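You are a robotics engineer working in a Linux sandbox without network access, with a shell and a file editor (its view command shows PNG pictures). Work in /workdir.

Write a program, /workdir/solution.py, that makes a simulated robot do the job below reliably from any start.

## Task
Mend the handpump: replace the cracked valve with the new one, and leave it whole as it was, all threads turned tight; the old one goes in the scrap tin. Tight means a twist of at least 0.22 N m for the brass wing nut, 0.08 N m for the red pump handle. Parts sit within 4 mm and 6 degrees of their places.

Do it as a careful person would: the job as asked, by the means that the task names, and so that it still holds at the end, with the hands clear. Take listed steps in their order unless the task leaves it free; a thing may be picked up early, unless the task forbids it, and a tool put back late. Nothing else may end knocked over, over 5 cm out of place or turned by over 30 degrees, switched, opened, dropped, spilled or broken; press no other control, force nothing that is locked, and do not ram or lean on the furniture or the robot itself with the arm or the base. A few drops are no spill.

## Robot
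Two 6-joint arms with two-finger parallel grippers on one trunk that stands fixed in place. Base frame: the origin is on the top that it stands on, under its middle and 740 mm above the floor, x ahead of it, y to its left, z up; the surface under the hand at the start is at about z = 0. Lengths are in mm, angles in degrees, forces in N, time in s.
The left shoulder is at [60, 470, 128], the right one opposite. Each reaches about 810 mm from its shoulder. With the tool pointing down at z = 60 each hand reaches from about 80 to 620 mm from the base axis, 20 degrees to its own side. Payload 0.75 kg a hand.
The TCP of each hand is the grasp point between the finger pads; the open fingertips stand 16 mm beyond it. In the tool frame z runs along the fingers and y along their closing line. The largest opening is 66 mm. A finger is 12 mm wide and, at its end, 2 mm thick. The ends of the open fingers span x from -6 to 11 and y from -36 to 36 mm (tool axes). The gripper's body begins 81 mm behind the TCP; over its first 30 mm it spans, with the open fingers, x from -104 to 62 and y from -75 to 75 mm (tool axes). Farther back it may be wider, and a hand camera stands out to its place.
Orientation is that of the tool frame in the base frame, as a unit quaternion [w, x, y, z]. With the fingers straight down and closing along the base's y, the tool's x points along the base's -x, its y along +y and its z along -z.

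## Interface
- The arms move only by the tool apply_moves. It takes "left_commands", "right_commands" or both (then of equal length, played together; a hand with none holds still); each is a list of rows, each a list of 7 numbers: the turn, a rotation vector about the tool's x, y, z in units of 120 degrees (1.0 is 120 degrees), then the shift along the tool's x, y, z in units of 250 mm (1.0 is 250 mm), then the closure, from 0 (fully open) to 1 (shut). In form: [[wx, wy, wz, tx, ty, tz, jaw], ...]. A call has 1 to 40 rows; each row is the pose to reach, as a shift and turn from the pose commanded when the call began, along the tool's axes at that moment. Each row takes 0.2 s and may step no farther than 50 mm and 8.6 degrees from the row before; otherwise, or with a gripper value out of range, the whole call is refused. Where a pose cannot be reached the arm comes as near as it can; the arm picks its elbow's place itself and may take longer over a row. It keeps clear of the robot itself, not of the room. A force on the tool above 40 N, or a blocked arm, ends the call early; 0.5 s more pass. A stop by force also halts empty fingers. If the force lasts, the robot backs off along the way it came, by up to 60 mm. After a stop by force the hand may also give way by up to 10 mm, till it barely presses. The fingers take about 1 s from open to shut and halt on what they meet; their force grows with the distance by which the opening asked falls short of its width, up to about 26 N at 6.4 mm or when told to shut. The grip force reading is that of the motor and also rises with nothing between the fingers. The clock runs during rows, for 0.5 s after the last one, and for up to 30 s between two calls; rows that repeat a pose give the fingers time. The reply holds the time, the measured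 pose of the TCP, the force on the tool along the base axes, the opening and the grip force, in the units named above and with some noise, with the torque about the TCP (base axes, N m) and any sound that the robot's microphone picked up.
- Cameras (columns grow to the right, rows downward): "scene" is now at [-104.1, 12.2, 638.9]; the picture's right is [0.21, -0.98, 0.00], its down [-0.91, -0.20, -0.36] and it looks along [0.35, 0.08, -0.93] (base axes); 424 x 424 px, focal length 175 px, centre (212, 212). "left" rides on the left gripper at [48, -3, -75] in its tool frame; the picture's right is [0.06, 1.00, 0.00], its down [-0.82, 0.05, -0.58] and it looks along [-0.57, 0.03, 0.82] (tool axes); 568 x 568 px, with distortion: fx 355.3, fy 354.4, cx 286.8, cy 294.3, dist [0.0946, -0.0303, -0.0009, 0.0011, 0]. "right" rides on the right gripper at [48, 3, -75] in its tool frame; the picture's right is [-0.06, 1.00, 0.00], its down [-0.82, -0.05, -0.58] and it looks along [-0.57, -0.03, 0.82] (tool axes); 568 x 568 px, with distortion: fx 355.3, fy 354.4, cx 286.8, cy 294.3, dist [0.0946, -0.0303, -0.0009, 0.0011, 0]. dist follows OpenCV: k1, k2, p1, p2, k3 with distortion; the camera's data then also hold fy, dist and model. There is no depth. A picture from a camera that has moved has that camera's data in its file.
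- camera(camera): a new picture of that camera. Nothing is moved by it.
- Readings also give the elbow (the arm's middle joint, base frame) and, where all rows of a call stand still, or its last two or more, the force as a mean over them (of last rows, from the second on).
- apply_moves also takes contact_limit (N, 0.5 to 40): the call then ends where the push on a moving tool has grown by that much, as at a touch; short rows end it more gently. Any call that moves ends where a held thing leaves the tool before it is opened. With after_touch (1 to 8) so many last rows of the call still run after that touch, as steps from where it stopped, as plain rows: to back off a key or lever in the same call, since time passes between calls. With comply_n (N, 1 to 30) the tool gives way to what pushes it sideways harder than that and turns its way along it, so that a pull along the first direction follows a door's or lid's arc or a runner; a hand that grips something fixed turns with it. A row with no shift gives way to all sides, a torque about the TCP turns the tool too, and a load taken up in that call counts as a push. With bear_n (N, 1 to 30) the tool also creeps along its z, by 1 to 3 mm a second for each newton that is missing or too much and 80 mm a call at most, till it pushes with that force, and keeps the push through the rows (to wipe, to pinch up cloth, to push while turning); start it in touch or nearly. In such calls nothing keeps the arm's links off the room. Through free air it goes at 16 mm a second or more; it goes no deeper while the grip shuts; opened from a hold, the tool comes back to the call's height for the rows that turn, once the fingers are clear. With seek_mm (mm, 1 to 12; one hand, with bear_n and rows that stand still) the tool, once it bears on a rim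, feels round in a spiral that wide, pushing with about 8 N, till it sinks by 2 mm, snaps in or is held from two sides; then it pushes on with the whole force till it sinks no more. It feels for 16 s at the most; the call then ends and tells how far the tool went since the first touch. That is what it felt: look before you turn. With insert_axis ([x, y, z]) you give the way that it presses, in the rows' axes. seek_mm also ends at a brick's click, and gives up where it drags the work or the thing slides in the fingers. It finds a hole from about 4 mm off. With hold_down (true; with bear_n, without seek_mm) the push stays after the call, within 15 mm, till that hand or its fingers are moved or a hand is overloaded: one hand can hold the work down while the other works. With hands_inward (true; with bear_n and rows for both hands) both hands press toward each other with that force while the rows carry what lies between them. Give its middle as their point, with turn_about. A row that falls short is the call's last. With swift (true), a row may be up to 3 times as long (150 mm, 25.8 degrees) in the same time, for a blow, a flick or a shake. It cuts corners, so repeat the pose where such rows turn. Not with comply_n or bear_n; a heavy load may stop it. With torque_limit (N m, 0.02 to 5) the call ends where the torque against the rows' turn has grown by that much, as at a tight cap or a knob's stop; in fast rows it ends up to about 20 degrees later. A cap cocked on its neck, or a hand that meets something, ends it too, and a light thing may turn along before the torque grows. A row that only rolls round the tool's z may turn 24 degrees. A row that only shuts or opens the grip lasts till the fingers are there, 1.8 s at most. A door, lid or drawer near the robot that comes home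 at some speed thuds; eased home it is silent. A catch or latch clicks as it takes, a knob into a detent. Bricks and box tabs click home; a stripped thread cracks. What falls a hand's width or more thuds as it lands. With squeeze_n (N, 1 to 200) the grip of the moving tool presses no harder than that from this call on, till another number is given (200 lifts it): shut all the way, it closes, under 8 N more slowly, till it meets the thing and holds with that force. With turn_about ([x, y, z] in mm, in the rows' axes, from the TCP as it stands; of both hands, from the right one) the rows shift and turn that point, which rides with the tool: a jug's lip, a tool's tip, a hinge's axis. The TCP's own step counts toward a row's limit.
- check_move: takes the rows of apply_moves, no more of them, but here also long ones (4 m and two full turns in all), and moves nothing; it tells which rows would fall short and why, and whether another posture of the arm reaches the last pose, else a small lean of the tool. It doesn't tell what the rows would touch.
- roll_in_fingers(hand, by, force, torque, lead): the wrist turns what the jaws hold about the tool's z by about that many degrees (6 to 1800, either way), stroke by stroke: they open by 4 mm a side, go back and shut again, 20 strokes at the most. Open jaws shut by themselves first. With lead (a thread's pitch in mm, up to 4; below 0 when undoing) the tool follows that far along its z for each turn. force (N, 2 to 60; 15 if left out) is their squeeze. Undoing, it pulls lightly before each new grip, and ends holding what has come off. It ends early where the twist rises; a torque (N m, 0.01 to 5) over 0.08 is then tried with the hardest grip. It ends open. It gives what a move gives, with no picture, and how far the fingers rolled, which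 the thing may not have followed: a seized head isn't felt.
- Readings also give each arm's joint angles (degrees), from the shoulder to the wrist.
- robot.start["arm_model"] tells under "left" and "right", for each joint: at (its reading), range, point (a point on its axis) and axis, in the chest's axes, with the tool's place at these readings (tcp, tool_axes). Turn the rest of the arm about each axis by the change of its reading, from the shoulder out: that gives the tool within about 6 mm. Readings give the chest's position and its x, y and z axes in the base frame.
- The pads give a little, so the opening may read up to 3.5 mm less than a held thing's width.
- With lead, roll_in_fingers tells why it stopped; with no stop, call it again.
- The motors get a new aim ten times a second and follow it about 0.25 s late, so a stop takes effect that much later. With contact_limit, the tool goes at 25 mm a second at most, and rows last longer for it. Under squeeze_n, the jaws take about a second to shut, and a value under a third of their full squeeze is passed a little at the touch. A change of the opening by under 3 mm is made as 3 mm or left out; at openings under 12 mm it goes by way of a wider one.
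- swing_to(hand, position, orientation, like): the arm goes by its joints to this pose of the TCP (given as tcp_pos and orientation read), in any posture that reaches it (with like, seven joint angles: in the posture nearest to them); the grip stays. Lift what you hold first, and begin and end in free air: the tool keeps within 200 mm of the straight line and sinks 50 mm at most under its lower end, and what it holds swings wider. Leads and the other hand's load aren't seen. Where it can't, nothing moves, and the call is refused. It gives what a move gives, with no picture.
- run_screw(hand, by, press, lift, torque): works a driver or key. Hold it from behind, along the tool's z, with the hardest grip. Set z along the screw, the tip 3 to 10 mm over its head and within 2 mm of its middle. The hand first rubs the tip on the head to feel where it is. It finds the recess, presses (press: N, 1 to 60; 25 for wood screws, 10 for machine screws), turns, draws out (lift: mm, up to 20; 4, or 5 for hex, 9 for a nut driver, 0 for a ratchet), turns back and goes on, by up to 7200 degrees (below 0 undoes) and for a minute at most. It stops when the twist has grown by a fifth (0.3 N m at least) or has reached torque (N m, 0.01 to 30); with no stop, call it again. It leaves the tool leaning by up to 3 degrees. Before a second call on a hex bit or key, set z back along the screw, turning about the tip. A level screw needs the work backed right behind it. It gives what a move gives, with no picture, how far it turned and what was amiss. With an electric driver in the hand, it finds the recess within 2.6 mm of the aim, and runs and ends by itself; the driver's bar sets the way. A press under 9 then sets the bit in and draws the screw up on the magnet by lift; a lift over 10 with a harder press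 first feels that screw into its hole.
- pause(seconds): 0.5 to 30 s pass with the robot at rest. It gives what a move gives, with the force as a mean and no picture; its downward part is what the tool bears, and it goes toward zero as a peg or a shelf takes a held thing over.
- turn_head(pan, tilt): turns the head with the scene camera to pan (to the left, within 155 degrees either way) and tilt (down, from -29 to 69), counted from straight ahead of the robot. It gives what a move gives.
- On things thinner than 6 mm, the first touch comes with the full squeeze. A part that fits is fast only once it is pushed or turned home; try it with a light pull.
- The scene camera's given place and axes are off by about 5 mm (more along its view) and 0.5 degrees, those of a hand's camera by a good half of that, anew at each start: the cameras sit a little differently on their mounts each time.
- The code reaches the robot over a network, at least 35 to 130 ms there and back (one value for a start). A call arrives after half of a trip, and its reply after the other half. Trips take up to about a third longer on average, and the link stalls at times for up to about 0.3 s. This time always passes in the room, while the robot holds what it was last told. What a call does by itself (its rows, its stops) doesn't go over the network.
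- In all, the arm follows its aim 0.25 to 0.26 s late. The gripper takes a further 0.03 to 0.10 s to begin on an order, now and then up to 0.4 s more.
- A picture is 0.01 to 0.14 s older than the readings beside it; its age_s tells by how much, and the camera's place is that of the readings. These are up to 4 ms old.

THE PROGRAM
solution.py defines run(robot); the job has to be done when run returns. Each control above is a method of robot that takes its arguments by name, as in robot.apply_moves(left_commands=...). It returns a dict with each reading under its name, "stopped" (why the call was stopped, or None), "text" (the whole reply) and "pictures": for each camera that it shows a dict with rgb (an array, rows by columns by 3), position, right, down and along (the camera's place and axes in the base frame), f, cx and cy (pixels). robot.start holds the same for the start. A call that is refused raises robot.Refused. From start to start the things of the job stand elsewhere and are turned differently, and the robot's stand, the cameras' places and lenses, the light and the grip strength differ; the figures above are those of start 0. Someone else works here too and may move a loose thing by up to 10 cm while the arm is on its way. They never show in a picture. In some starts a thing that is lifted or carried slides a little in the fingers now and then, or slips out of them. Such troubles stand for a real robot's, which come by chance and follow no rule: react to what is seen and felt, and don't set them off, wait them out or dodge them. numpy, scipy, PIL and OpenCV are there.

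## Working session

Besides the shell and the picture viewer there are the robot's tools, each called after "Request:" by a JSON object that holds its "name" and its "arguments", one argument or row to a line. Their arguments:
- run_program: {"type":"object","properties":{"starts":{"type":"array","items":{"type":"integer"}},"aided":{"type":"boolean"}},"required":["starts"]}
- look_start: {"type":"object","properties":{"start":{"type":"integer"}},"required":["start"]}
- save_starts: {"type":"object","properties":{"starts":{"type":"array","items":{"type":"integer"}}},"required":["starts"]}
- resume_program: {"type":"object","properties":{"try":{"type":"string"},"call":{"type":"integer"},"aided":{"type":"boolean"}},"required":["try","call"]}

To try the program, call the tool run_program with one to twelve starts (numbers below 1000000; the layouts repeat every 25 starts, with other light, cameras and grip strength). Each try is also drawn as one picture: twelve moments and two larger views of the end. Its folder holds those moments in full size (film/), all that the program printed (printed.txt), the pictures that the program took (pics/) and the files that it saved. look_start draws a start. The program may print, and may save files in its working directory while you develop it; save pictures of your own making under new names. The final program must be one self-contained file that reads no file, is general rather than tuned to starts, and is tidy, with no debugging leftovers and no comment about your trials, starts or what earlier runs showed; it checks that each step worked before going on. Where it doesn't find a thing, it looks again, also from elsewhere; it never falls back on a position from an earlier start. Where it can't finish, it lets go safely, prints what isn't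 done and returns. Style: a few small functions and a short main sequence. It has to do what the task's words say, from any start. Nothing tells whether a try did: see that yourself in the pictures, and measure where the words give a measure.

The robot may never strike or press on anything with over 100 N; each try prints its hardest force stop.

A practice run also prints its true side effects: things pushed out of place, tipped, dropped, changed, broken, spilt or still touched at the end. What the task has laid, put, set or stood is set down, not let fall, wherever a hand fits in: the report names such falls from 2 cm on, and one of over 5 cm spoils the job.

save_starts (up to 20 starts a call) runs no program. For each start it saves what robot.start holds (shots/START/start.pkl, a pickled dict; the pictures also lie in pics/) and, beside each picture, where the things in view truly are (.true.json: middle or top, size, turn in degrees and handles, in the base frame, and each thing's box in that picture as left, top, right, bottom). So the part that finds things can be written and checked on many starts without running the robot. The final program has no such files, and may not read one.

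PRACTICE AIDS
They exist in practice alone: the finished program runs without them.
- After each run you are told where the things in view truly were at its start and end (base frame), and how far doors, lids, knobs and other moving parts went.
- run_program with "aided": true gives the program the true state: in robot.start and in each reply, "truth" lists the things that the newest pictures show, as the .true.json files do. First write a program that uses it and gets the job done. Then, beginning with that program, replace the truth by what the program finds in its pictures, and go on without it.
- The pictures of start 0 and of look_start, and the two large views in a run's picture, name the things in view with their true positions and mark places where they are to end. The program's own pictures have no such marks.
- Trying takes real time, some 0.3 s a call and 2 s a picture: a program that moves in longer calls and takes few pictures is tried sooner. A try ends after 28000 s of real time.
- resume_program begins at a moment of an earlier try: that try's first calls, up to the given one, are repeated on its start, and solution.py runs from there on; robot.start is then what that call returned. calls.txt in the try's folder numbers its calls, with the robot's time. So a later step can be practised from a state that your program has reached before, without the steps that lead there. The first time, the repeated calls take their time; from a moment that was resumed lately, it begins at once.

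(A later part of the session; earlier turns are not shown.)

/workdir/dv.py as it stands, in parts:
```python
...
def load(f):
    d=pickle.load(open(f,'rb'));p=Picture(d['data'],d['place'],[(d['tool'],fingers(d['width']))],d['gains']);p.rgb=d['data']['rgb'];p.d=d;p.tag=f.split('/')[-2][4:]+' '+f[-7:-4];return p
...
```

Request:
{"name": "run_program", "arguments": {
  "starts": [76,77,78,79,80,81,82,83,84,85,86,87],
  "aided": false
}}

```text
start 76: the program ran to its end; ended at 2280 s after 1850 calls; force stops 0; side effects: none; picture: runs/038_start76/film.png
truly, at the start (base frame, mm): new valve middle [237.0, 150.0, 11.0], turned 8.0 degrees; pump barrel middle [105.0, 80.0, 85.0], turned -90.0 degrees; pump head plate middle [130.0, 80.0, 141.0], turned -90.0 degrees; brass wing nut middle [130.0, 140.0, 158.0], turned -90.0 degrees; brass wing nut middle [130.0, 20.0, 158.0], turned -90.0 degrees; red pump handle middle [130.0, 80.0, 215.0], turned -90.0 degrees; cis scrap top [93.0, -214.0, 4.0], turned -55.0 degrees; leaflet middle [427.0, 285.0, 133.0], turned -93.0 degrees; press ring middle [280.0, -160.0, 18.0], turned -98.0 degrees
truly, at the end (base frame, mm): pump barrel middle [105.0, 79.0, 85.0], turned -89.0 degrees; pump piston middle [130.0, 80.0, 130.0], turned -89.0 degrees; pump head plate middle [130.0, 81.0, 141.0], turned -91.0 degrees; brass wing nut middle [130.0, 140.0, 158.0], turned -126.0 degrees; brass wing nut middle [130.0, 20.0, 158.0], turned -129.0 degrees; red pump handle middle [130.0, 80.0, 215.0], turned -89.0 degrees; cracked valve middle [88.0, -214.0, 15.0], turned 39.0 degrees; cis scrap top [93.0, -214.0, 4.0], turned -55.0 degrees; leaflet middle [427.0, 285.0, 133.0], turned -93.0 degrees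; press ring middle [280.0, -160.0, 18.0], turned -98.0 degrees; scrap tin middle [93.0, -214.0, 15.0], turned -55.0 degrees
The right wing nut bears a twist of 0.26 N m.
The left wing nut bears a twist of 0.27 N m.
The right wing nut bears a twist of 0.26 N m.

start 77: the program ran to its end; ended at 2117 s after 1715 calls; force stops 0; side effects: none; picture: runs/038_start77/film.png
truly, at the start (base frame, mm): new valve middle [0.0, 225.0, 11.0], turned -49.0 degrees; pump barrel middle [105.0, 80.0, 85.0], turned -90.0 degrees; pump head plate middle [130.0, 80.0, 141.0], turned -90.0 degrees; red pump handle middle [130.0, 80.0, 215.0], turned -90.0 degrees; cis scrap top [96.0, -277.0, 4.0], turned -72.0 degrees; leaflet middle [341.0, 326.0, 133.0], turned -103.0 degrees; scrap tin middle [96.0, -277.0, 15.0], turned -72.0 degrees; press ring middle [280.0, -160.0, 18.0], turned -98.0 degrees
truly, at the end (base frame, mm): pump barrel middle [105.0, 79.0, 85.0], turned -88.0 degrees; pump piston middle [131.0, 80.0, 130.0], turned -90.0 degrees; pump head plate middle [131.0, 81.0, 141.0], turned -90.0 degrees; brass wing nut middle [130.0, 140.0, 158.0], turned -135.0 degrees; brass wing nut middle [130.0, 20.0, 158.0], turned -123.0 degrees; red pump handle middle [130.0, 80.0, 215.0], turned -90.0 degrees; cracked valve middle [98.0, -275.0, 15.0], turned 119.0 degrees; cis scrap top [96.0, -277.0, 4.0], turned -72.0 degrees; leaflet middle [341.0, 326.0, 133.0], turned -103.0 degrees; press ring middle [280.0, -160.0, 18.0], turned -98.0 degrees; scrap tin middle [96.0, -277.0, 15.0], turned -72.0 degrees
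The right wing nut bears a twist of 0.26 N m.
The left wing nut bears a twist of 0.32 N m.
The right wing nut bears a twist of 0.26 N m.

start 78: the program ran to its end; ended at 2155 s after 1740 calls; force stops 0; side effects: none; picture: runs/038_start78/film.png
truly, at the start (base frame, mm): new valve middle [39.0, 303.0, 11.0], turned 21.0 degrees; pump barrel middle [105.0, 80.0, 85.0], turned -90.0 degrees; pump head plate middle [130.0, 80.0, 141.0], turned -90.0 degrees; brass wing nut middle [130.0, 140.0, 158.0], turned -90.0 degrees; brass wing nut middle [130.0, 20.0, 158.0], turned -90.0 degrees; red pump handle middle [130.0, 80.0, 215.0], turned -90.0 degrees; cis scrap top [113.0, -212.0, 4.0], turned -92.0 degrees; leaflet middle [433.0, 263.0, 133.0], turned -91.0 degrees; press ring middle [280.0, -160.0, 18.0], turned -98.0 degrees; scrap tin middle [113.0, -212.0, 15.0], turned -92.0 degrees
truly, at the end (base frame, mm): pump barrel middle [106.0, 78.0, 85.0], turned -89.0 degrees; pump piston middle [130.0, 78.0, 130.0], turned -90.0 degrees; pump head plate middle [130.0, 79.0, 141.0], turned -90.0 degrees; brass wing nut middle [130.0, 140.0, 159.0], turned -61.0 degrees; brass wing nut middle [130.0, 20.0, 158.0], turned -173.0 degrees; red pump handle middle [130.0, 78.0, 215.0], turned -90.0 degrees; cracked valve middle [119.0, -208.0, 15.0], turned 9.0 degrees; cis scrap top [113.0, -212.0, 4.0], turned -92.0 degrees; press ring middle [280.0, -160.0, 18.0], turned -98.0 degrees; leaflet middle [433.0, 263.0, 133.0], turned -91.0 degrees; scrap tin middle [113.0, -212.0, 15.0], turned -92.0 degrees
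The right wing nut bears a twist of 0.27 N m.
The left wing nut bears a twist of 0.29 N m.
The right wing nut bears a twist of 0.31 N m.

start 79: the program ran to its end; ended at 1742 s after 1121 calls; force stops 0; side effects: cis barrel is still touched; picture: runs/038_start79/film.png
truly, at the start (base frame, mm): new valve middle [234.0, 86.0, 11.0], turned -13.0 degrees; pump barrel middle [105.0, 80.0, 85.0], turned -90.0 degrees; pump head plate middle [130.0, 80.0, 141.0], turned -90.0 degrees; cis scrap top [32.0, -209.0, 4.0], turned -79.0 degrees; leaflet middle [424.0, 366.0, 133.0], turned -84.0 degrees; press ring middle [280.0, -160.0, 18.0], turned -98.0 degrees
truly, at the end (base frame, mm): new valve middle [234.0, 86.0, 11.0], turned -13.0 degrees; pump barrel middle [74.0, 31.0, 66.0], turned 102.0 degrees; pump piston middle [399.0, -296.0, 80.0], turned -65.0 degrees; pump head plate middle [400.0, -295.0, 30.0], turned -90.0 degrees; brass wing nut middle [129.0, 215.0, 12.0], turned -162.0 degrees; brass wing nut middle [430.0, -169.0, 12.0], turned 174.0 degrees; red pump handle middle [399.0, -296.0, 164.0], turned -65.0 degrees; cracked valve middle [130.0, 80.0, 41.0], turned -90.0 degrees; cis scrap top [32.0, -209.0, 4.0], turned -79.0 degrees; leaflet middle [424.0, 366.0, 133.0], turned -84.0 degrees; press ring middle [280.0, -160.0, 18.0], turned -98.0 degrees; scrap tin middle [32.0, -209.0, 15.0], turned -79.0 degrees
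At 852 s the barrel slipped from the left hand; trying again to lift off the barrel.
At 973 s the barrel was not found; trying again to lift off the barrel.
At 1112 s the barrel was not found; trying again to lift off the barrel.
At 1186 s the barrel was not found; trying again to lift off the barrel.
At 1324 s the barrel was not found; trying again to lift off the barrel.
At 1522 s the barrel was not found; trying again to lift off the barrel.
At 1590 s the barrel was not found; trying again to lift off the barrel.
At 1659 s the barrel was not found; trying again to lift off the barrel.
Stopped: the barrel was not found. Not done: lift off the barrel, take out the cracked valve, put the cracked valve in the tin, fit the new valve, fit the barrel, fit the piston and the plate, turn the handle clear of the studs, screw on the left wing nut, screw on and tighten the right wing nut, tighten the left wing nut, make sure of the right wing nut, leave the handle as it was.

start 80: the program ran to its end; ended at 2289 s after 1799 calls; force stops 0; side effects: none; picture: runs/038_start80/film.png
truly, at the start (base frame, mm): new valve middle [7.0, 229.0, 11.0], turned -55.0 degrees; pump barrel middle [105.0, 80.0, 85.0], turned -90.0 degrees; pump head plate middle [130.0, 80.0, 141.0], turned -90.0 degrees; red pump handle middle [130.0, 80.0, 215.0], turned -90.0 degrees; cis scrap top [49.0, -147.0, 4.0], turned -77.0 degrees; leaflet middle [302.0, 281.0, 133.0], turned -92.0 degrees; press ring middle [280.0, -160.0, 18.0], turned -98.0 degrees
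truly, at the end (base frame, mm): pump barrel middle [106.0, 79.0, 85.0], turned -90.0 degrees; pump piston middle [131.0, 80.0, 130.0], turned -89.0 degrees; pump head plate middle [130.0, 81.0, 141.0], turned -91.0 degrees; brass wing nut middle [130.0, 140.0, 158.0], turned -136.0 degrees; brass wing nut middle [130.0, 20.0, 158.0], turned -124.0 degrees; red pump handle middle [131.0, 80.0, 215.0], turned -89.0 degrees; cracked valve middle [48.0, -144.0, 15.0], turned 19.0 degrees; cis scrap top [49.0, -147.0, 4.0], turned -77.0 degrees; leaflet middle [302.0, 281.0, 133.0], turned -92.0 degrees; press ring middle [280.0, -160.0, 18.0], turned -98.0 degrees
The right wing nut bears a twist of 0.27 N m.
The left wing nut bears a twist of 0.31 N m.
The right wing nut bears a twist of 0.33 N m.

start 81: the program ran to its end; ended at 2301 s after 1881 calls; force stops 0; side effects: none; picture: runs/038_start81/film.png
truly, at the start (base frame, mm): new valve middle [155.0, 259.0, 11.0], turned -171.0 degrees; pump barrel middle [105.0, 80.0, 85.0], turned -90.0 degrees; pump head plate middle [130.0, 80.0, 141.0], turned -90.0 degrees; brass wing nut middle [130.0, 140.0, 158.0], turned -90.0 degrees; brass wing nut middle [130.0, 20.0, 158.0], turned -90.0 degrees; red pump handle middle [130.0, 80.0, 215.0], turned -90.0 degrees; cis scrap top [120.0, -265.0, 4.0], turned -107.0 degrees; leaflet middle [384.0, 381.0, 133.0], turned -96.0 degrees; scrap tin middle [120.0, -265.0, 15.0], turned -107.0 degrees; press ring middle [280.0, -160.0, 18.0], turned -98.0 degrees
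truly, at the end (base frame, mm): pump barrel middle [105.0, 79.0, 85.0], turned -90.0 degrees; pump piston middle [130.0, 80.0, 130.0], turned -89.0 degrees; pump head plate middle [130.0, 81.0, 141.0], turned -91.0 degrees; brass wing nut middle [130.0, 140.0, 158.0], turned -131.0 degrees; brass wing nut middle [130.0, 20.0, 158.0], turned -121.0 degrees; red pump handle middle [130.0, 80.0, 215.0], turned -89.0 degrees; cracked valve middle [123.0, -257.0, 15.0], turned 77.0 degrees; cis scrap top [119.0, -265.0, 4.0], turned -107.0 degrees; leaflet middle [384.0, 381.0, 133.0], turned -96.0 degrees; scrap tin middle [119.0, -265.0, 15.0], turned -107.0 degrees; press ring middle [280.0, -160.0, 18.0], turned -98.0 degrees
The right wing nut bears a twist of 0.26 N m.
The left wing nut bears a twist of 0.26 N m.
The right wing nut bears a twist of 0.26 N m.

start 82: the program ran to its end; ended at 2152 s after 1726 calls; force stops 0; side effects: none; picture: runs/038_start82/film.png
truly, at the start (base frame, mm): new valve middle [161.0, 278.0, 11.0], turned 22.0 degrees; pump barrel middle [105.0, 80.0, 85.0], turned -90.0 degrees; pump piston middle [130.0, 80.0, 130.0], turned -90.0 degrees; pump head plate middle [130.0, 80.0, 141.0], turned -90.0 degrees; brass wing nut middle [130.0, 140.0, 158.0], turned -90.0 degrees; brass wing nut middle [130.0, 20.0, 158.0], turned -90.0 degrees; red pump handle middle [130.0, 80.0, 215.0], turned -90.0 degrees; cis scrap top [164.0, -279.0, 4.0], turned -77.0 degrees; leaflet middle [393.0, 299.0, 133.0], turned -94.0 degrees; scrap tin middle [164.0, -279.0, 15.0], turned -77.0 degrees; press ring middle [280.0, -160.0, 18.0], turned -98.0 degrees
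truly, at the end (base frame, mm): pump barrel middle [106.0, 79.0, 85.0], turned -89.0 degrees; pump piston middle [130.0, 80.0, 131.0], turned -90.0 degrees; pump head plate middle [130.0, 81.0, 141.0], turned -91.0 degrees; brass wing nut middle [130.0, 140.0, 158.0], turned -135.0 degrees; brass wing nut middle [130.0, 20.0, 158.0], turned -127.0 degrees; red pump handle middle [130.0, 80.0, 215.0], turned -90.0 degrees; cracked valve middle [164.0, -288.0, 15.0], turned 90.0 degrees; cis scrap top [164.0, -279.0, 4.0], turned -77.0 degrees; leaflet middle [393.0, 299.0, 133.0], turned -94.0 degrees; scrap tin middle [164.0, -279.0, 15.0], turned -77.0 degrees; press ring middle [280.0, -160.0, 18.0], turned -98.0 degrees
The right wing nut bears a twist of 0.30 N m.
The left wing nut bears a twist of 0.32 N m.
The right wing nut bears a twist of 0.29 N m.

start 83: the program ran to its end; ended at 2308 s after 1851 calls; force stops 0; side effects: none; picture: runs/038_start83/film.png
truly, at the start (base frame, mm): new valve middle [161.0, 218.0, 11.0], turned -44.0 degrees; pump barrel middle [105.0, 80.0, 85.0], turned -90.0 degrees; pump head plate middle [130.0, 80.0, 141.0], turned -90.0 degrees; brass wing nut middle [130.0, 20.0, 158.0], turned -90.0 degrees; red pump handle middle [130.0, 80.0, 215.0], turned -90.0 degrees; cis scrap top [69.0, -219.0, 4.0], turned -121.0 degrees; leaflet middle [403.0, 373.0, 133.0], turned -83.0 degrees; press ring middle [280.0, -160.0, 18.0], turned -98.0 degrees
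truly, at the end (base frame, mm): pump barrel middle [106.0, 79.0, 85.0], turned -90.0 degrees; pump piston middle [130.0, 80.0, 130.0], turned -90.0 degrees; pump head plate middle [130.0, 81.0, 141.0], turned -91.0 degrees; brass wing nut middle [130.0, 140.0, 158.0], turned -130.0 degrees; brass wing nut middle [130.0, 20.0, 158.0], turned -114.0 degrees; red pump handle middle [130.0, 80.0, 215.0], turned -90.0 degrees; cracked valve middle [74.0, -211.0, 15.0], turned 75.0 degrees; cis scrap top [69.0, -218.0, 4.0], turned -121.0 degrees; leaflet middle [403.0, 373.0, 133.0], turned -83.0 degrees; press ring middle [280.0, -160.0, 18.0], turned -98.0 degrees; scrap tin middle [69.0, -218.0, 15.0], turned -121.0 degrees
At 1104 s the piston slipped from the right hand; trying again to fit the piston and the plate.
The right wing nut bears a twist of 0.26 N m.
The left wing nut bears a twist of 0.26 N m.
The right wing nut bears a twist of 0.31 N m.

start 84: the program ran to its end; ended at 2209 s after 1742 calls; force stops 0; side effects: none; picture: runs/038_start84/film.png
truly, at the start (base frame, mm): new valve middle [16.0, 310.0, 11.0], turned -88.0 degrees; pump barrel middle [105.0, 80.0, 85.0], turned -90.0 degrees; pump piston middle [130.0, 80.0, 130.0], turned -90.0 degrees; pump head plate middle [130.0, 80.0, 141.0], turned -90.0 degrees; brass wing nut middle [130.0, 20.0, 158.0], turned -90.0 degrees; red pump handle middle [130.0, 80.0, 215.0], turned -90.0 degrees; cis scrap top [29.0, -156.0, 4.0], turned -88.0 degrees; leaflet middle [436.0, 411.0, 133.0], turned -80.0 degrees; press ring middle [280.0, -160.0, 18.0], turned -98.0 degrees
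truly, at the end (base frame, mm): pump barrel middle [106.0, 79.0, 85.0], turned -89.0 degrees; pump piston middle [130.0, 80.0, 130.0], turned -90.0 degrees; pump head plate middle [130.0, 81.0, 141.0], turned -91.0 degrees; brass wing nut middle [130.0, 140.0, 158.0], turned -137.0 degrees; brass wing nut middle [130.0, 20.0, 158.0], turned -122.0 degrees; red pump handle middle [130.0, 80.0, 215.0], turned -90.0 degrees; cracked valve middle [28.0, -156.0, 15.0], turned 81.0 degrees; cis scrap top [29.0, -156.0, 4.0], turned -88.0 degrees; press ring middle [280.0, -160.0, 18.0], turned -98.0 degrees; leaflet middle [436.0, 411.0, 133.0], turned -80.0 degrees
At 1107 s the barrel is not in its seat; trying again to fit the barrel.
The right wing nut bears a twist of 0.28 N m.
The left wing nut bears a twist of 0.30 N m.
The right wing nut bears a twist of 0.26 N m.

start 85: the program ran to its end; ended at 2507 s after 2095 calls; force stops 0; side effects: none; picture: runs/038_start85/film.png
truly, at the start (base frame, mm): new valve middle [102.0, 193.0, 11.0], turned 76.0 degrees; pump barrel middle [105.0, 80.0, 85.0], turned -90.0 degrees; pump piston middle [130.0, 80.0, 130.0], turned -90.0 degrees; pump head plate middle [130.0, 80.0, 141.0], turned -90.0 degrees; brass wing nut middle [130.0, 140.0, 158.0], turned -90.0 degrees; brass wing nut middle [130.0, 20.0, 158.0], turned -90.0 degrees; red pump handle middle [130.0, 80.0, 215.0], turned -90.0 degrees; cis scrap top [45.0, -156.0, 4.0], turned -98.0 degrees; leaflet middle [337.0, 254.0, 133.0], turned -104.0 degrees; press ring middle [280.0, -160.0, 18.0], turned -98.0 degrees
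truly, at the end (base frame, mm): pump barrel middle [105.0, 80.0, 85.0], turned -89.0 degrees; pump piston middle [129.0, 80.0, 130.0], turned -90.0 degrees; pump head plate middle [129.0, 81.0, 141.0], turned -91.0 degrees; brass wing nut middle [130.0, 140.0, 158.0], turned -138.0 degrees; brass wing nut middle [130.0, 20.0, 158.0], turned -124.0 degrees; red pump handle middle [129.0, 80.0, 215.0], turned -90.0 degrees; cracked valve middle [43.0, -156.0, 15.0], turned 59.0 degrees; cis scrap top [45.0, -156.0, 4.0], turned -98.0 degrees; leaflet middle [337.0, 254.0, 133.0], turned -104.0 degrees; press ring middle [280.0, -160.0, 18.0], turned -98.0 degrees
At 1238 s the piston is not in its seat; trying again to fit the piston and the plate.
At 1316 s the piston is not in its seat; trying again to fit the piston and the plate.
The right wing nut bears a twist of 0.28 N m.
The left wing nut bears a twist of 0.26 N m.
The right wing nut bears a twist of 0.28 N m.

start 86: the program ran to its end; ended at 2340 s after 1955 calls; force stops 0; side effects: none; picture: runs/038_start86/film.png
truly, at the start (base frame, mm): new valve middle [163.0, 338.0, 11.0], turned -173.0 degrees; pump barrel middle [105.0, 80.0, 85.0], turned -90.0 degrees; pump head plate middle [130.0, 80.0, 141.0], turned -90.0 degrees; red pump handle middle [130.0, 80.0, 215.0], turned -90.0 degrees; cis scrap top [156.0, -226.0, 4.0], turned -101.0 degrees; leaflet middle [420.0, 417.0, 133.0], turned -92.0 degrees; scrap tin middle [156.0, -226.0, 15.0], turned -101.0 degrees; press ring middle [280.0, -160.0, 18.0], turned -98.0 degrees
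truly, at the end (base frame, mm): pump barrel middle [106.0, 79.0, 85.0], turned -87.0 degrees; pump piston middle [130.0, 80.0, 130.0], turned -90.0 degrees; pump head plate middle [130.0, 81.0, 141.0], turned -91.0 degrees; brass wing nut middle [130.0, 140.0, 158.0], turned -133.0 degrees; brass wing nut middle [130.0, 20.0, 158.0], turned -118.0 degrees; red pump handle middle [130.0, 80.0, 215.0], turned -90.0 degrees; cracked valve middle [155.0, -227.0, 15.0], turned 90.0 degrees; cis scrap top [156.0, -226.0, 4.0], turned -101.0 degrees; leaflet middle [420.0, 417.0, 133.0], turned -92.0 degrees; scrap tin middle [156.0, -226.0, 15.0], turned -101.0 degrees; press ring middle [280.0, -160.0, 18.0], turned -98.0 degrees
At 1106 s the piston slipped from the right hand; trying again to fit the piston and the plate.
At 1200 s the piston is not in its seat; trying again to fit the piston and the plate.
The right wing nut bears a twist of 0.26 N m.
The left wing nut bears a twist of 0.28 N m.
The right wing nut bears a twist of 0.31 N m.

start 87: the program ran to its end; ended at 2036 s after 1665 calls; force stops 0; side effects: none; picture: runs/038_start87/film.png
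truly, at the start (base frame, mm): new valve middle [217.0, 246.0, 11.0], turned 177.0 degrees; pump barrel middle [105.0, 80.0, 85.0], turned -90.0 degrees; pump piston middle [130.0, 80.0, 130.0], turned -90.0 degrees; pump head plate middle [130.0, 80.0, 141.0], turned -90.0 degrees; brass wing nut middle [130.0, 140.0, 158.0], turned -90.0 degrees; brass wing nut middle [130.0, 20.0, 158.0], turned -90.0 degrees; red pump handle middle [130.0, 80.0, 215.0], turned -90.0 degrees; cis scrap top [110.0, -185.0, 4.0], turned -127.0 degrees; leaflet middle [403.0, 410.0, 133.0], turned -87.0 degrees; press ring middle [280.0, -160.0, 18.0], turned -98.0 degrees
truly, at the end (base frame, mm): pump barrel middle [106.0, 79.0, 85.0], turned -90.0 degrees; pump piston middle [130.0, 80.0, 130.0], turned -90.0 degrees; pump head plate middle [130.0, 81.0, 141.0], turned -91.0 degrees; brass wing nut middle [130.0, 140.0, 158.0], turned -139.0 degrees; brass wing nut middle [130.0, 20.0, 158.0], turned -119.0 degrees; red pump handle middle [129.0, 80.0, 215.0], turned -90.0 degrees; cracked valve middle [112.0, -186.0, 15.0], turned 32.0 degrees; cis scrap top [110.0, -185.0, 4.0], turned -127.0 degrees; leaflet middle [403.0, 410.0, 133.0], turned -87.0 degrees; press ring middle [280.0, -160.0, 18.0], turned -98.0 degrees; scrap tin middle [110.0, -185.0, 15.0], turned -127.0 degrees
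The right wing nut bears a twist of 0.26 N m.
The left wing nut bears a twist of 0.38 N m.
The right wing nut bears a twist of 0.29 N m.
```

```bash
cd /workdir; ls runs/038_start79/film runs/038_start79/pics | head -40; ls runs/038_start79/pics | wc -l
```

```text
runs/038_start79/film:
00_0s.png
01_53s.png
02_102s.png
03_168s.png
04_271s.png
05_420s.png
06_577s.png
07_751s.png
08_927s.png
09_1157s.png
10_1426s.png
11_1742s.png

runs/038_start79/pics:
000_left.json
000_left.png
000_right.json
000_right.png
000_scene.json
000_scene.png
002_left.json
002_left.png
005_left.json
005_left.png
007_left.json
007_left.png
009_left.json
009_left.png
012_left.json
012_left.png
014_left.json
014_left.png
016_left.json
016_left.png
019_left.json
019_left.png
022_left.json
022_left.png
025_left.json
528
```

View /workdir/runs/038_start79/film.png

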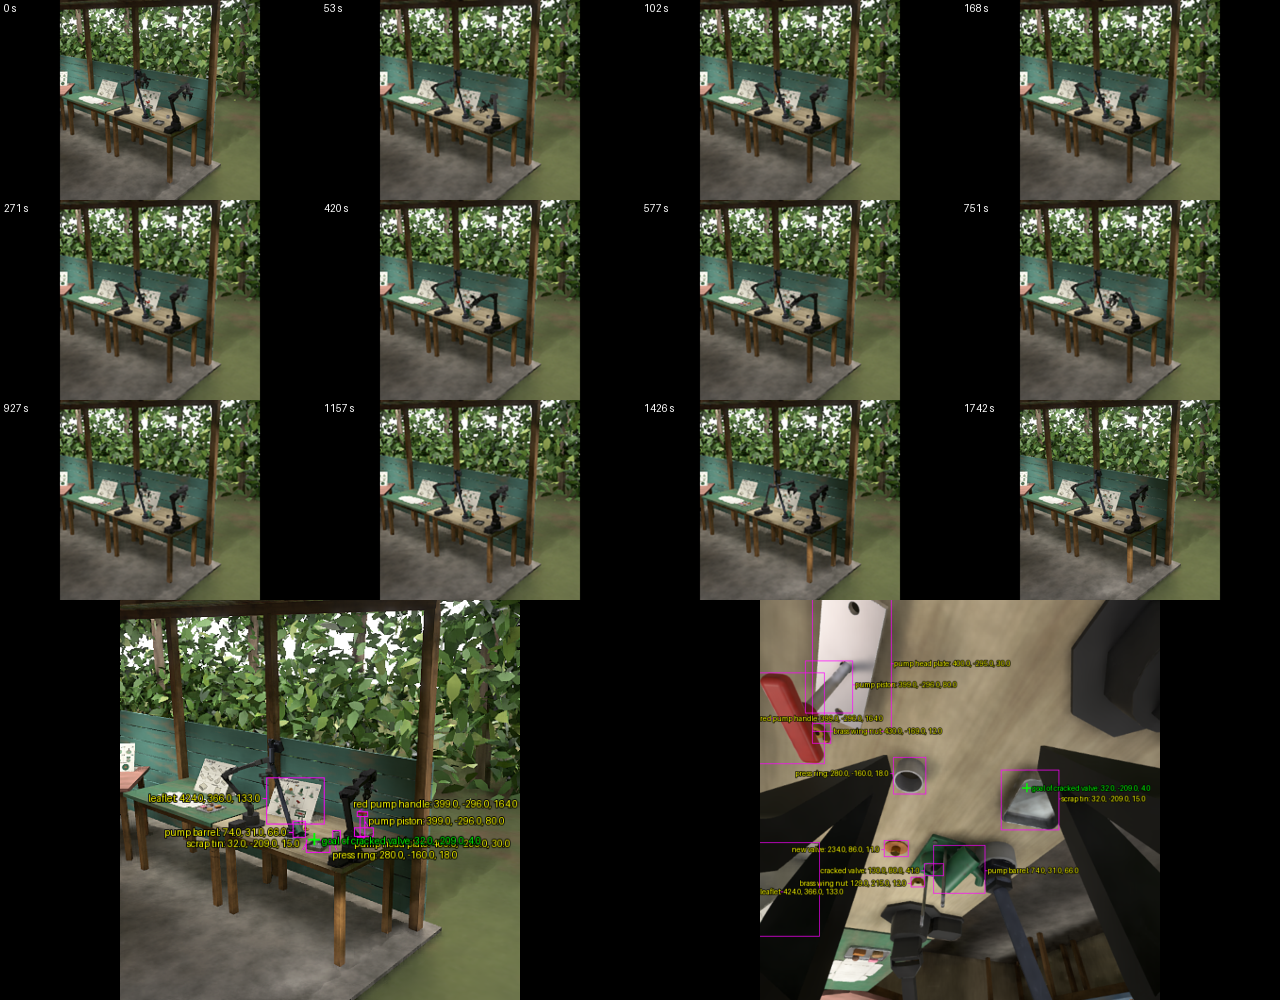

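View /workdir/runs/038_start78/film.png

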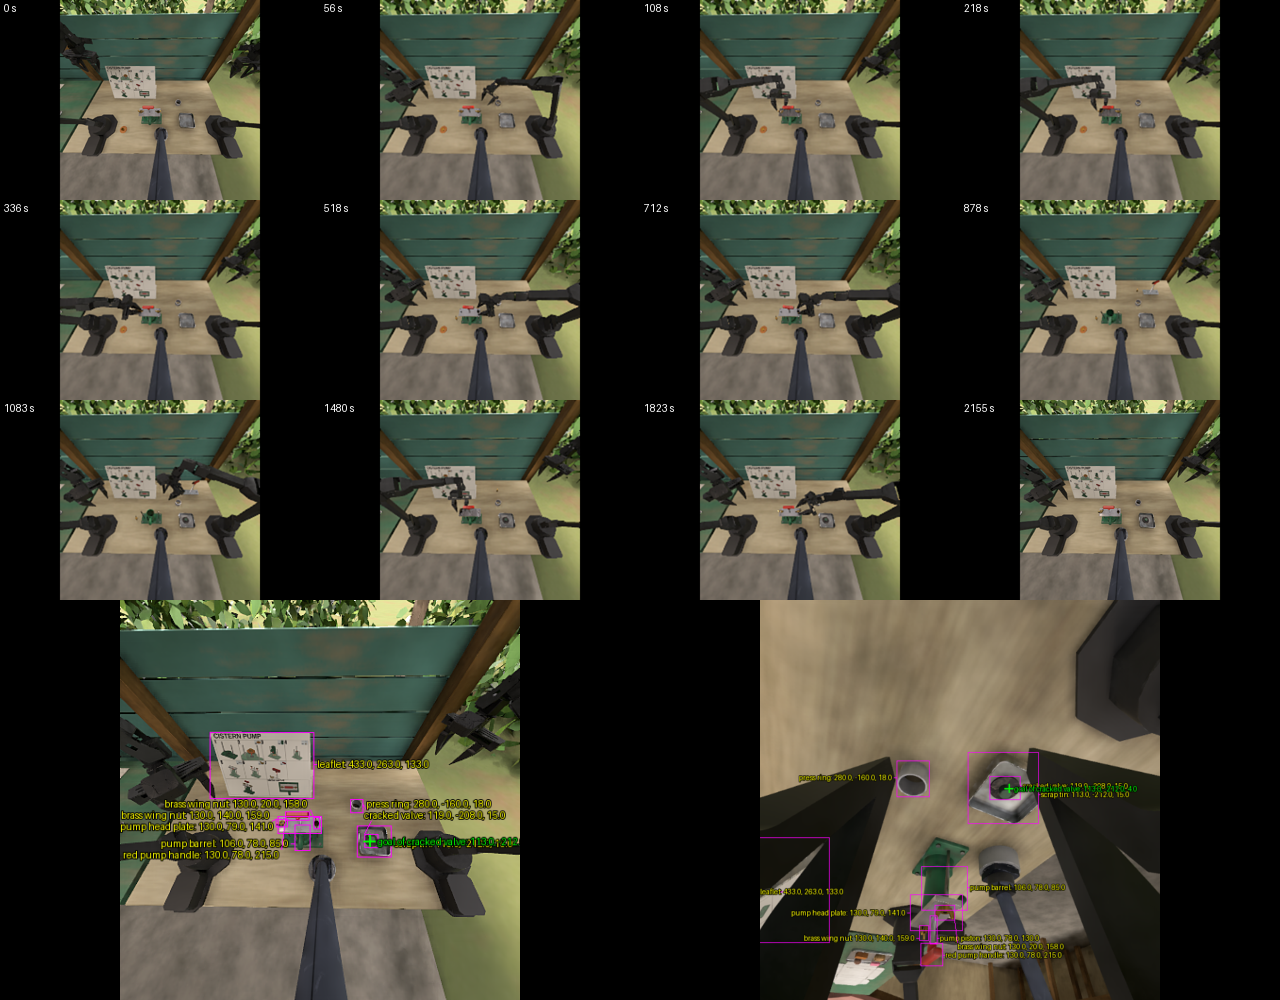

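```bash
cd /workdir && cat > sheet.py <<'EOF'
import glob,json,cv2,numpy as np
from PIL import Image,ImageDraw
def orange(f):
    h,s,v=cv2.split(cv2.cvtColor(np.asarray(Image.open(f).convert('RGB')).astype(np.float32),cv2.COLOR_RGB2HSV));return ((abs(h-24)<11)&(s>.55)&(v>50)).sum()
A=Image.new('RGB',(4*320,3*320));B=A.copy()
for i,s in enumerate(range(76,88)):
    fs=sorted(glob.glob(f'runs/038_start{s}/pics/*_left.png'),key=lambda f:int(f.split('/')[-1].split('_')[0]))
    near=[f for f in fs if np.linalg.norm(np.array(json.load(open(f[:-3]+'json'))['position'])-[130,80,40])<135 and json.load(open(f[:-3]+'json'))['position'][2]<160]
    near=[f for f in near if orange(f)>4000]
    for sheet,f in((A,near[-1] if near else None),(B,fs[-1])):
        if f:
            im=Image.open(f).convert('RGB').resize((320,320));ImageDraw.Draw(im).text((4,4),f'{s} {f.split("/")[-1]}',fill=(255,255,0));sheet.paste(im,(i%4*320,i//4*320))
A.save('v/valves038.png');B.save('v/ends038.png')
EOF
python3 sheet.py; cmp solution.py runs/038_start76/solution.py && echo same; for s in 65 66 67 68 69 70 71 72 73 75 88; do grep -h "TROUBLE" runs/037_start$s/log.txt | sed -E "s/ p\[.*//; s/^/$s /" ; done | cut -c1-90
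```

```text
same
65  358.6 c250 TROUBLE the left wing nut slipped from the left hand
65  391.2 c268 TROUBLE the left wing nut slipped from the left hand
65 1074.4 c787 TROUBLE the barrel slipped from the left hand
65 1153.0 c848 TROUBLE the barrel cannot be seen in the hand
65 1261.7 c919 TROUBLE the barrel cannot be seen in the hand
65 1312.6 c957 TROUBLE the left hand met something
65 1482.5 c1128 TROUBLE the left wing nut slipped from the left hand
67 1134.8 c815 TROUBLE the new valve is not in its seat
68 1320.0 c962 TROUBLE the spout does not point the right way
68 1503.1 c1111 TROUBLE the spout does not point the right way
68 1703.9 c1284 TROUBLE the spout does not point the right way
68 1782.9 c1341 TROUBLE the barrel cannot be seen in the hand
68 1946.9 c1468 TROUBLE the spout does not point the right way
68 2031.2 c1531 TROUBLE the barrel cannot be seen in the hand
69  893.0 c638 TROUBLE the piston slipped from the right hand
69 1222.3 c885 TROUBLE the new valve is not in its seat
71 1137.7 c812 TROUBLE the barrel slipped from the left hand
```

View /workdir/v/valves038.png

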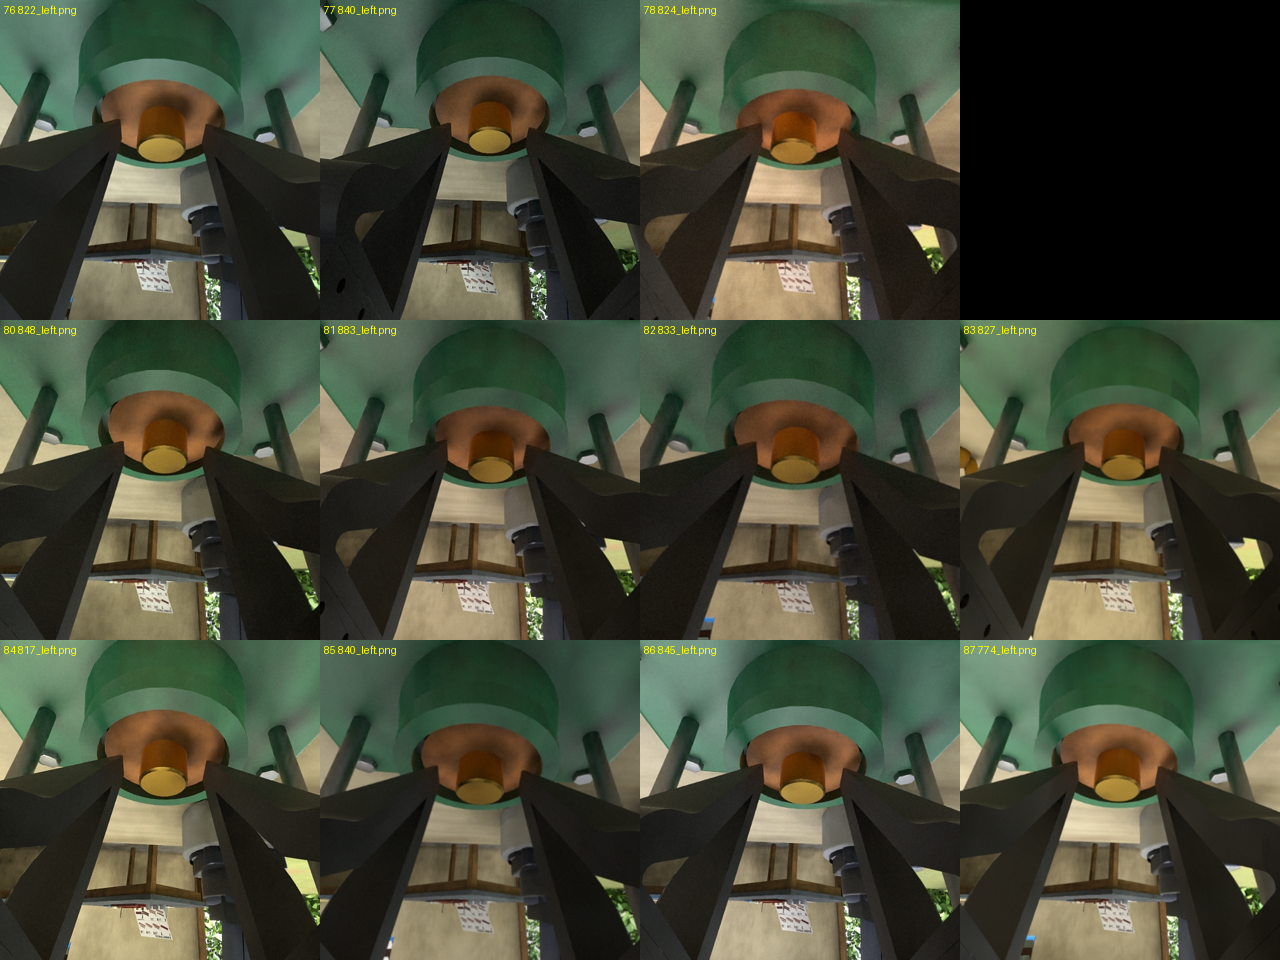

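View /workdir/v/ends038.png

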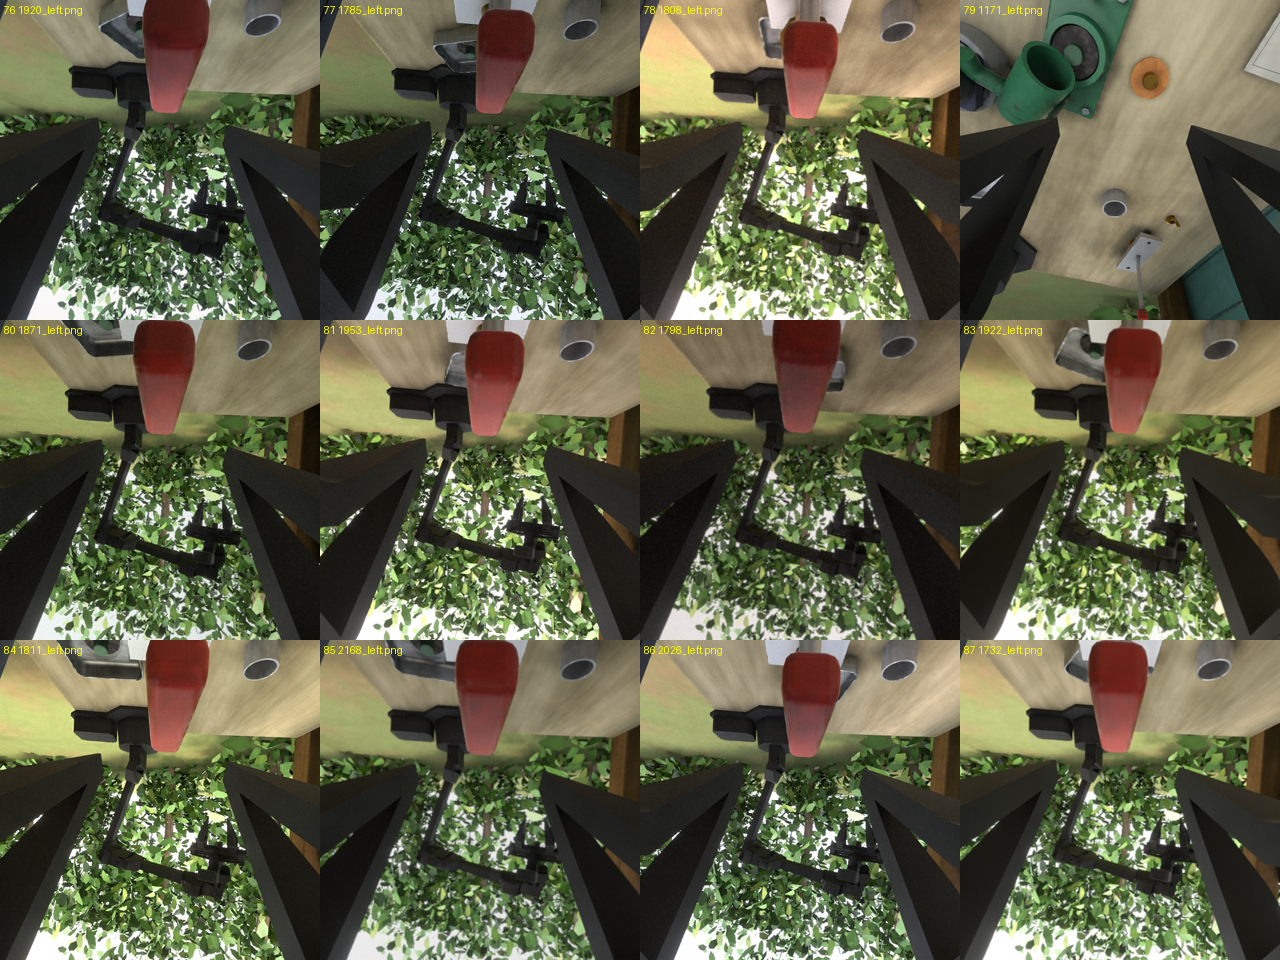

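```bash
cd /workdir; ls | tr '\n' ' ' | cut -c1-1500; echo; ls runs | sed 's/_start.*//' | sort | uniq -c | awk '{printf "%s:%s ",$2,$1}'; echo; grep -il "handle" runs/0[012]*/printed.txt runs/0[012]*/log.txt 2>/dev/null | head -20; cat NOTES* notes* 2>/dev/null | head -30
```

```text
NOTES.md __pycache__ bak build.py chk.py core.py core_old.py d0.py dev.py dr dry.py dv.py e1.py e2.py e3.py e4.py ed.py ev.py lg old parts.py pics pl.py plan1.py plan2.py plan3.py plan4.py plan5.py prog.py runs s1.py s2.py s3.py s4.py s5.py s6.py s7.py see.py shapefit.py sheet.py shots solution.py src st.py start0 t2.py t5.py t6.py t7.py t8.py t_13.py t_b.py t_bar.py t_bar2.py t_bar3.py t_bar4.py t_bias.py t_cl.py t_cl2.py t_find.py t_find2.py t_gap.py t_h.py t_hand.py t_lay.py t_leaf.py t_one.py t_p5.py t_phase.py t_plan.py t_rec.py t_sc.py t_tq.py t_tq2.py t_v.py t_v2.py t_w.py t_w2.py t_w3.py t_z.py t_z2.py v vis.py world.py x0.py x1.py x10.py x11.py x2.py x4.py x5.py x6.py x7.py x8.py x9.py 

002:1 004:1 005:1 006:1 007:1 008:1 009:2 010:1 011:1 012:1 013:1 014:1 015:1 016:4 017:12 018:3 019:2 020:2 021:1 022:2 023:4 024:4 025:6 026:1 027:1 028:1 029:1 030:8 031:12 032:7 033:12 034:2 035:3 036:12 037:12 038:12 
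runs/004_start0/printed.txt
runs/013_start0/printed.txt
runs/024_start5/log.txt
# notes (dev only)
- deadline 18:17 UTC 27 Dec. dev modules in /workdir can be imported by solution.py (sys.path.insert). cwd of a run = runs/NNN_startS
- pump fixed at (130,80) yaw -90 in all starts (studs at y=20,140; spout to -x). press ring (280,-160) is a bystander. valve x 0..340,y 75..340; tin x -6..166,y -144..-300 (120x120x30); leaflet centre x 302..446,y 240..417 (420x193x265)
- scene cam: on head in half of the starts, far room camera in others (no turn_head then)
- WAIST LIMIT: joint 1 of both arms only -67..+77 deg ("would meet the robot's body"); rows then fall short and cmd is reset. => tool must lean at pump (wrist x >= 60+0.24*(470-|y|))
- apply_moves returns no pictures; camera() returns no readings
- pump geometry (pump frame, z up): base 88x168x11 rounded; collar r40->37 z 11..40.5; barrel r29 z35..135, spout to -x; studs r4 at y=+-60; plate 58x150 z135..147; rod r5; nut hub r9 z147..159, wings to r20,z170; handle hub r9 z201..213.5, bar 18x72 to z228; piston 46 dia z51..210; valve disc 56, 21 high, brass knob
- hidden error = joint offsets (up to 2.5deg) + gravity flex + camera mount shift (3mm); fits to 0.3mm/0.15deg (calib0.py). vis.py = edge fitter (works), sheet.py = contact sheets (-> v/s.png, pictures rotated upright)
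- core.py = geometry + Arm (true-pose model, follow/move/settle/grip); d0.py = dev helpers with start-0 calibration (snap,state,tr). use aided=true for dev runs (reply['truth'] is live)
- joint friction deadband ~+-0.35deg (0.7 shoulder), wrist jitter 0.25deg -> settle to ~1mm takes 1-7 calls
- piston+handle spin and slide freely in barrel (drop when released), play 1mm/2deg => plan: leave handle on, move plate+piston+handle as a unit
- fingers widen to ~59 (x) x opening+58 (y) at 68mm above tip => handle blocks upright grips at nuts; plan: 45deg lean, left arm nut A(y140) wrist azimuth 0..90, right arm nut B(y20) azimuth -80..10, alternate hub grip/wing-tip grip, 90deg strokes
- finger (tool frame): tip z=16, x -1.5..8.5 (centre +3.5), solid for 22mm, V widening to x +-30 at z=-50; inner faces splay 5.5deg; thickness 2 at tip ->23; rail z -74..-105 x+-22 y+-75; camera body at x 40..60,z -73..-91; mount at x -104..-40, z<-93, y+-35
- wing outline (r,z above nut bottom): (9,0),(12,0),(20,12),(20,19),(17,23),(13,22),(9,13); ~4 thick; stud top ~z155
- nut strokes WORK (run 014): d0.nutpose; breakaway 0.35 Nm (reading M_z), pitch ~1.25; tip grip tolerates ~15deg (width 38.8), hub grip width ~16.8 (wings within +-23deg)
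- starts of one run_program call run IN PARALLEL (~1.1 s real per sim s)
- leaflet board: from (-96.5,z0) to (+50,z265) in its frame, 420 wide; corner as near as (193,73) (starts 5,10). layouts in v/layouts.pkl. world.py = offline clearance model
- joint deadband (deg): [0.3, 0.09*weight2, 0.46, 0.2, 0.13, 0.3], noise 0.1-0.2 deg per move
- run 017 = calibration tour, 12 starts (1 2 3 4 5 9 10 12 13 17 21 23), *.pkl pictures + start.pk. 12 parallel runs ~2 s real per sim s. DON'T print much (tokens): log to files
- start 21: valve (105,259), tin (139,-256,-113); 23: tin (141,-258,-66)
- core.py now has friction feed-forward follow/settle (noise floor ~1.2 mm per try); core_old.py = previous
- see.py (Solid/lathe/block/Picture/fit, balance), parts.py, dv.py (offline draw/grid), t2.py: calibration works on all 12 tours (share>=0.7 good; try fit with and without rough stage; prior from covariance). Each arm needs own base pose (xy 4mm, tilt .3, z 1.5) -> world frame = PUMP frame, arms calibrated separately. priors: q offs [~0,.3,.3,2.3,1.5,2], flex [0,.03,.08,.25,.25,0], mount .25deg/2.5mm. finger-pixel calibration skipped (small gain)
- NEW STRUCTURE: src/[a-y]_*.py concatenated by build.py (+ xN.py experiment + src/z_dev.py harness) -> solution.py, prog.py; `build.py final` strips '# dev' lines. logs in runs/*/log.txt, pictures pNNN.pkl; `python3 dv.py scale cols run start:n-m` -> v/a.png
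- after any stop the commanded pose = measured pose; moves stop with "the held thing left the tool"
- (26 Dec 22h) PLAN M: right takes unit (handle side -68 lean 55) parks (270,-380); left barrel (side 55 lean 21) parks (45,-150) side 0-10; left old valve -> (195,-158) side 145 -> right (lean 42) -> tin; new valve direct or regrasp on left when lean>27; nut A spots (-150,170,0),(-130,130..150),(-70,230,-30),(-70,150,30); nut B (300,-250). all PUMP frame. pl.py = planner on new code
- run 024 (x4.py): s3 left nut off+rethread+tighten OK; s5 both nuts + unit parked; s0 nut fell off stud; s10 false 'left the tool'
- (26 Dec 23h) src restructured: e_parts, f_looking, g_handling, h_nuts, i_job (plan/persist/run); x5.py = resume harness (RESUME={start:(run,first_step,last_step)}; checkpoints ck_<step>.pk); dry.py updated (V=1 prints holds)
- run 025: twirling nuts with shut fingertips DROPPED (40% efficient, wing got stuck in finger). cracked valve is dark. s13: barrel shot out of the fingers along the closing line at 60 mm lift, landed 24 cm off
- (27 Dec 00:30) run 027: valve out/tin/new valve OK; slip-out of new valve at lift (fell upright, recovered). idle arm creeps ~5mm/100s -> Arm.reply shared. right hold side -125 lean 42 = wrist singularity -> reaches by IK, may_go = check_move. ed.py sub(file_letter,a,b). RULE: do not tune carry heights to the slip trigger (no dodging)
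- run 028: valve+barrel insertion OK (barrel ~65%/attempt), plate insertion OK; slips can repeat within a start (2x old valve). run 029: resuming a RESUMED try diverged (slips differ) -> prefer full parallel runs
```

```bash
cd /workdir && python3 - <<'EOF'
from PIL import Image
import glob,json,numpy as np
best=[]
for f in glob.glob('runs/038_start8[05]/pics/0[0-4]*_*.json'):
    d=json.load(open(f));c=np.array([337,254,133]) if 'start85' in f else np.array([302,281,133]);v=c-d['position'];best.append((np.dot(v/np.linalg.norm(v),d['along']),f))
print(sorted(best)[-3:])
EOF
ls v | tr '\n' ' ' | cut -c1-1200; cat shots/0/pics/*scene*.true.json | head -c 2500
```

```text
[(np.float64(0.9179310973657742), 'runs/038_start80/pics/032_left.json'), (np.float64(0.9319580987517875), 'runs/038_start80/pics/048_right.json'), (np.float64(0.999056779326822), 'runs/038_start80/pics/000_scene.json')]
a.png a.txt a1.txt a2.txt all.png b.png b.txt d1.txt d2.txt ends038.png f63.png l.txt layouts.pkl mounts.pk poses010.pkl r.txt s.png tp1.txt tp2.txt valves038.png z.png 
{"time_s": 0.0, "things": [{"name": "new valve", "centre": [65.0, 251.0, 11.0], "size": [56.0, 56.0, 21.0], "yaw": -73.0, "tilt": 0, "foot_top_z": [0.0, 21.0], "box": [153, 213, 168, 227]}, {"name": "pump barrel", "centre": [105.0, 80.0, 85.0], "size": [58.0, 107.0, 100.0], "yaw": -90.0, "tilt": 0, "foot_top_z": [35.0, 135.0], "box": [199, 205, 216, 225]}, {"name": "pump head plate", "centre": [130.0, 80.0, 141.0], "size": [150.0, 58.0, 12.0], "yaw": -90.0, "tilt": 0, "foot_top_z": [135.0, 147.0], "box": [181, 184, 232, 211]}, {"name": "brass wing nut", "centre": [130.0, 140.0, 158.0], "size": [40.0, 18.0, 23.0], "yaw": -90.0, "tilt": 0, "foot_top_z": [147.0, 170.0], "box": [181, 188, 194, 195]}, {"name": "brass wing nut",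 "centre": [130.0, 20.0, 158.0], "size": [40.0, 18.0, 23.0], "yaw": -90.0, "tilt": 0, "foot_top_z": [147.0, 170.0], "box": [220, 195, 233, 203]}, {"name": "red pump handle", "centre": [130.0, 80.0, 215.0], "size": [72.0, 18.0, 27.0], "yaw": -90.0, "tilt": 0, "foot_top_z": [201.0, 228.0], "box": [193, 178, 220, 191]}, {"name": "cis scrap", "top": [20.0, -144.0, 4.0], "size": [114.0, 114.0], "yaw": -77.0}, {"name": "leaflet", "centre": [411.0, 381.0, 133.0], "size": [420.0, 193.0, 265.0], "yaw": -81.0, "tilt": 0, "foot_top_z": [0.0, 265.0], "box": [74, 71, 205, 163]}, {"name": "press ring", "centre": [280.0, -160.0, 18.0], "size": [51.0, 51.0, 36.0], "yaw": -98.0, "tilt": 0, "foot_top_z": [0.0, 36.0], "box": [267, 181, 283, 197]}]}
```

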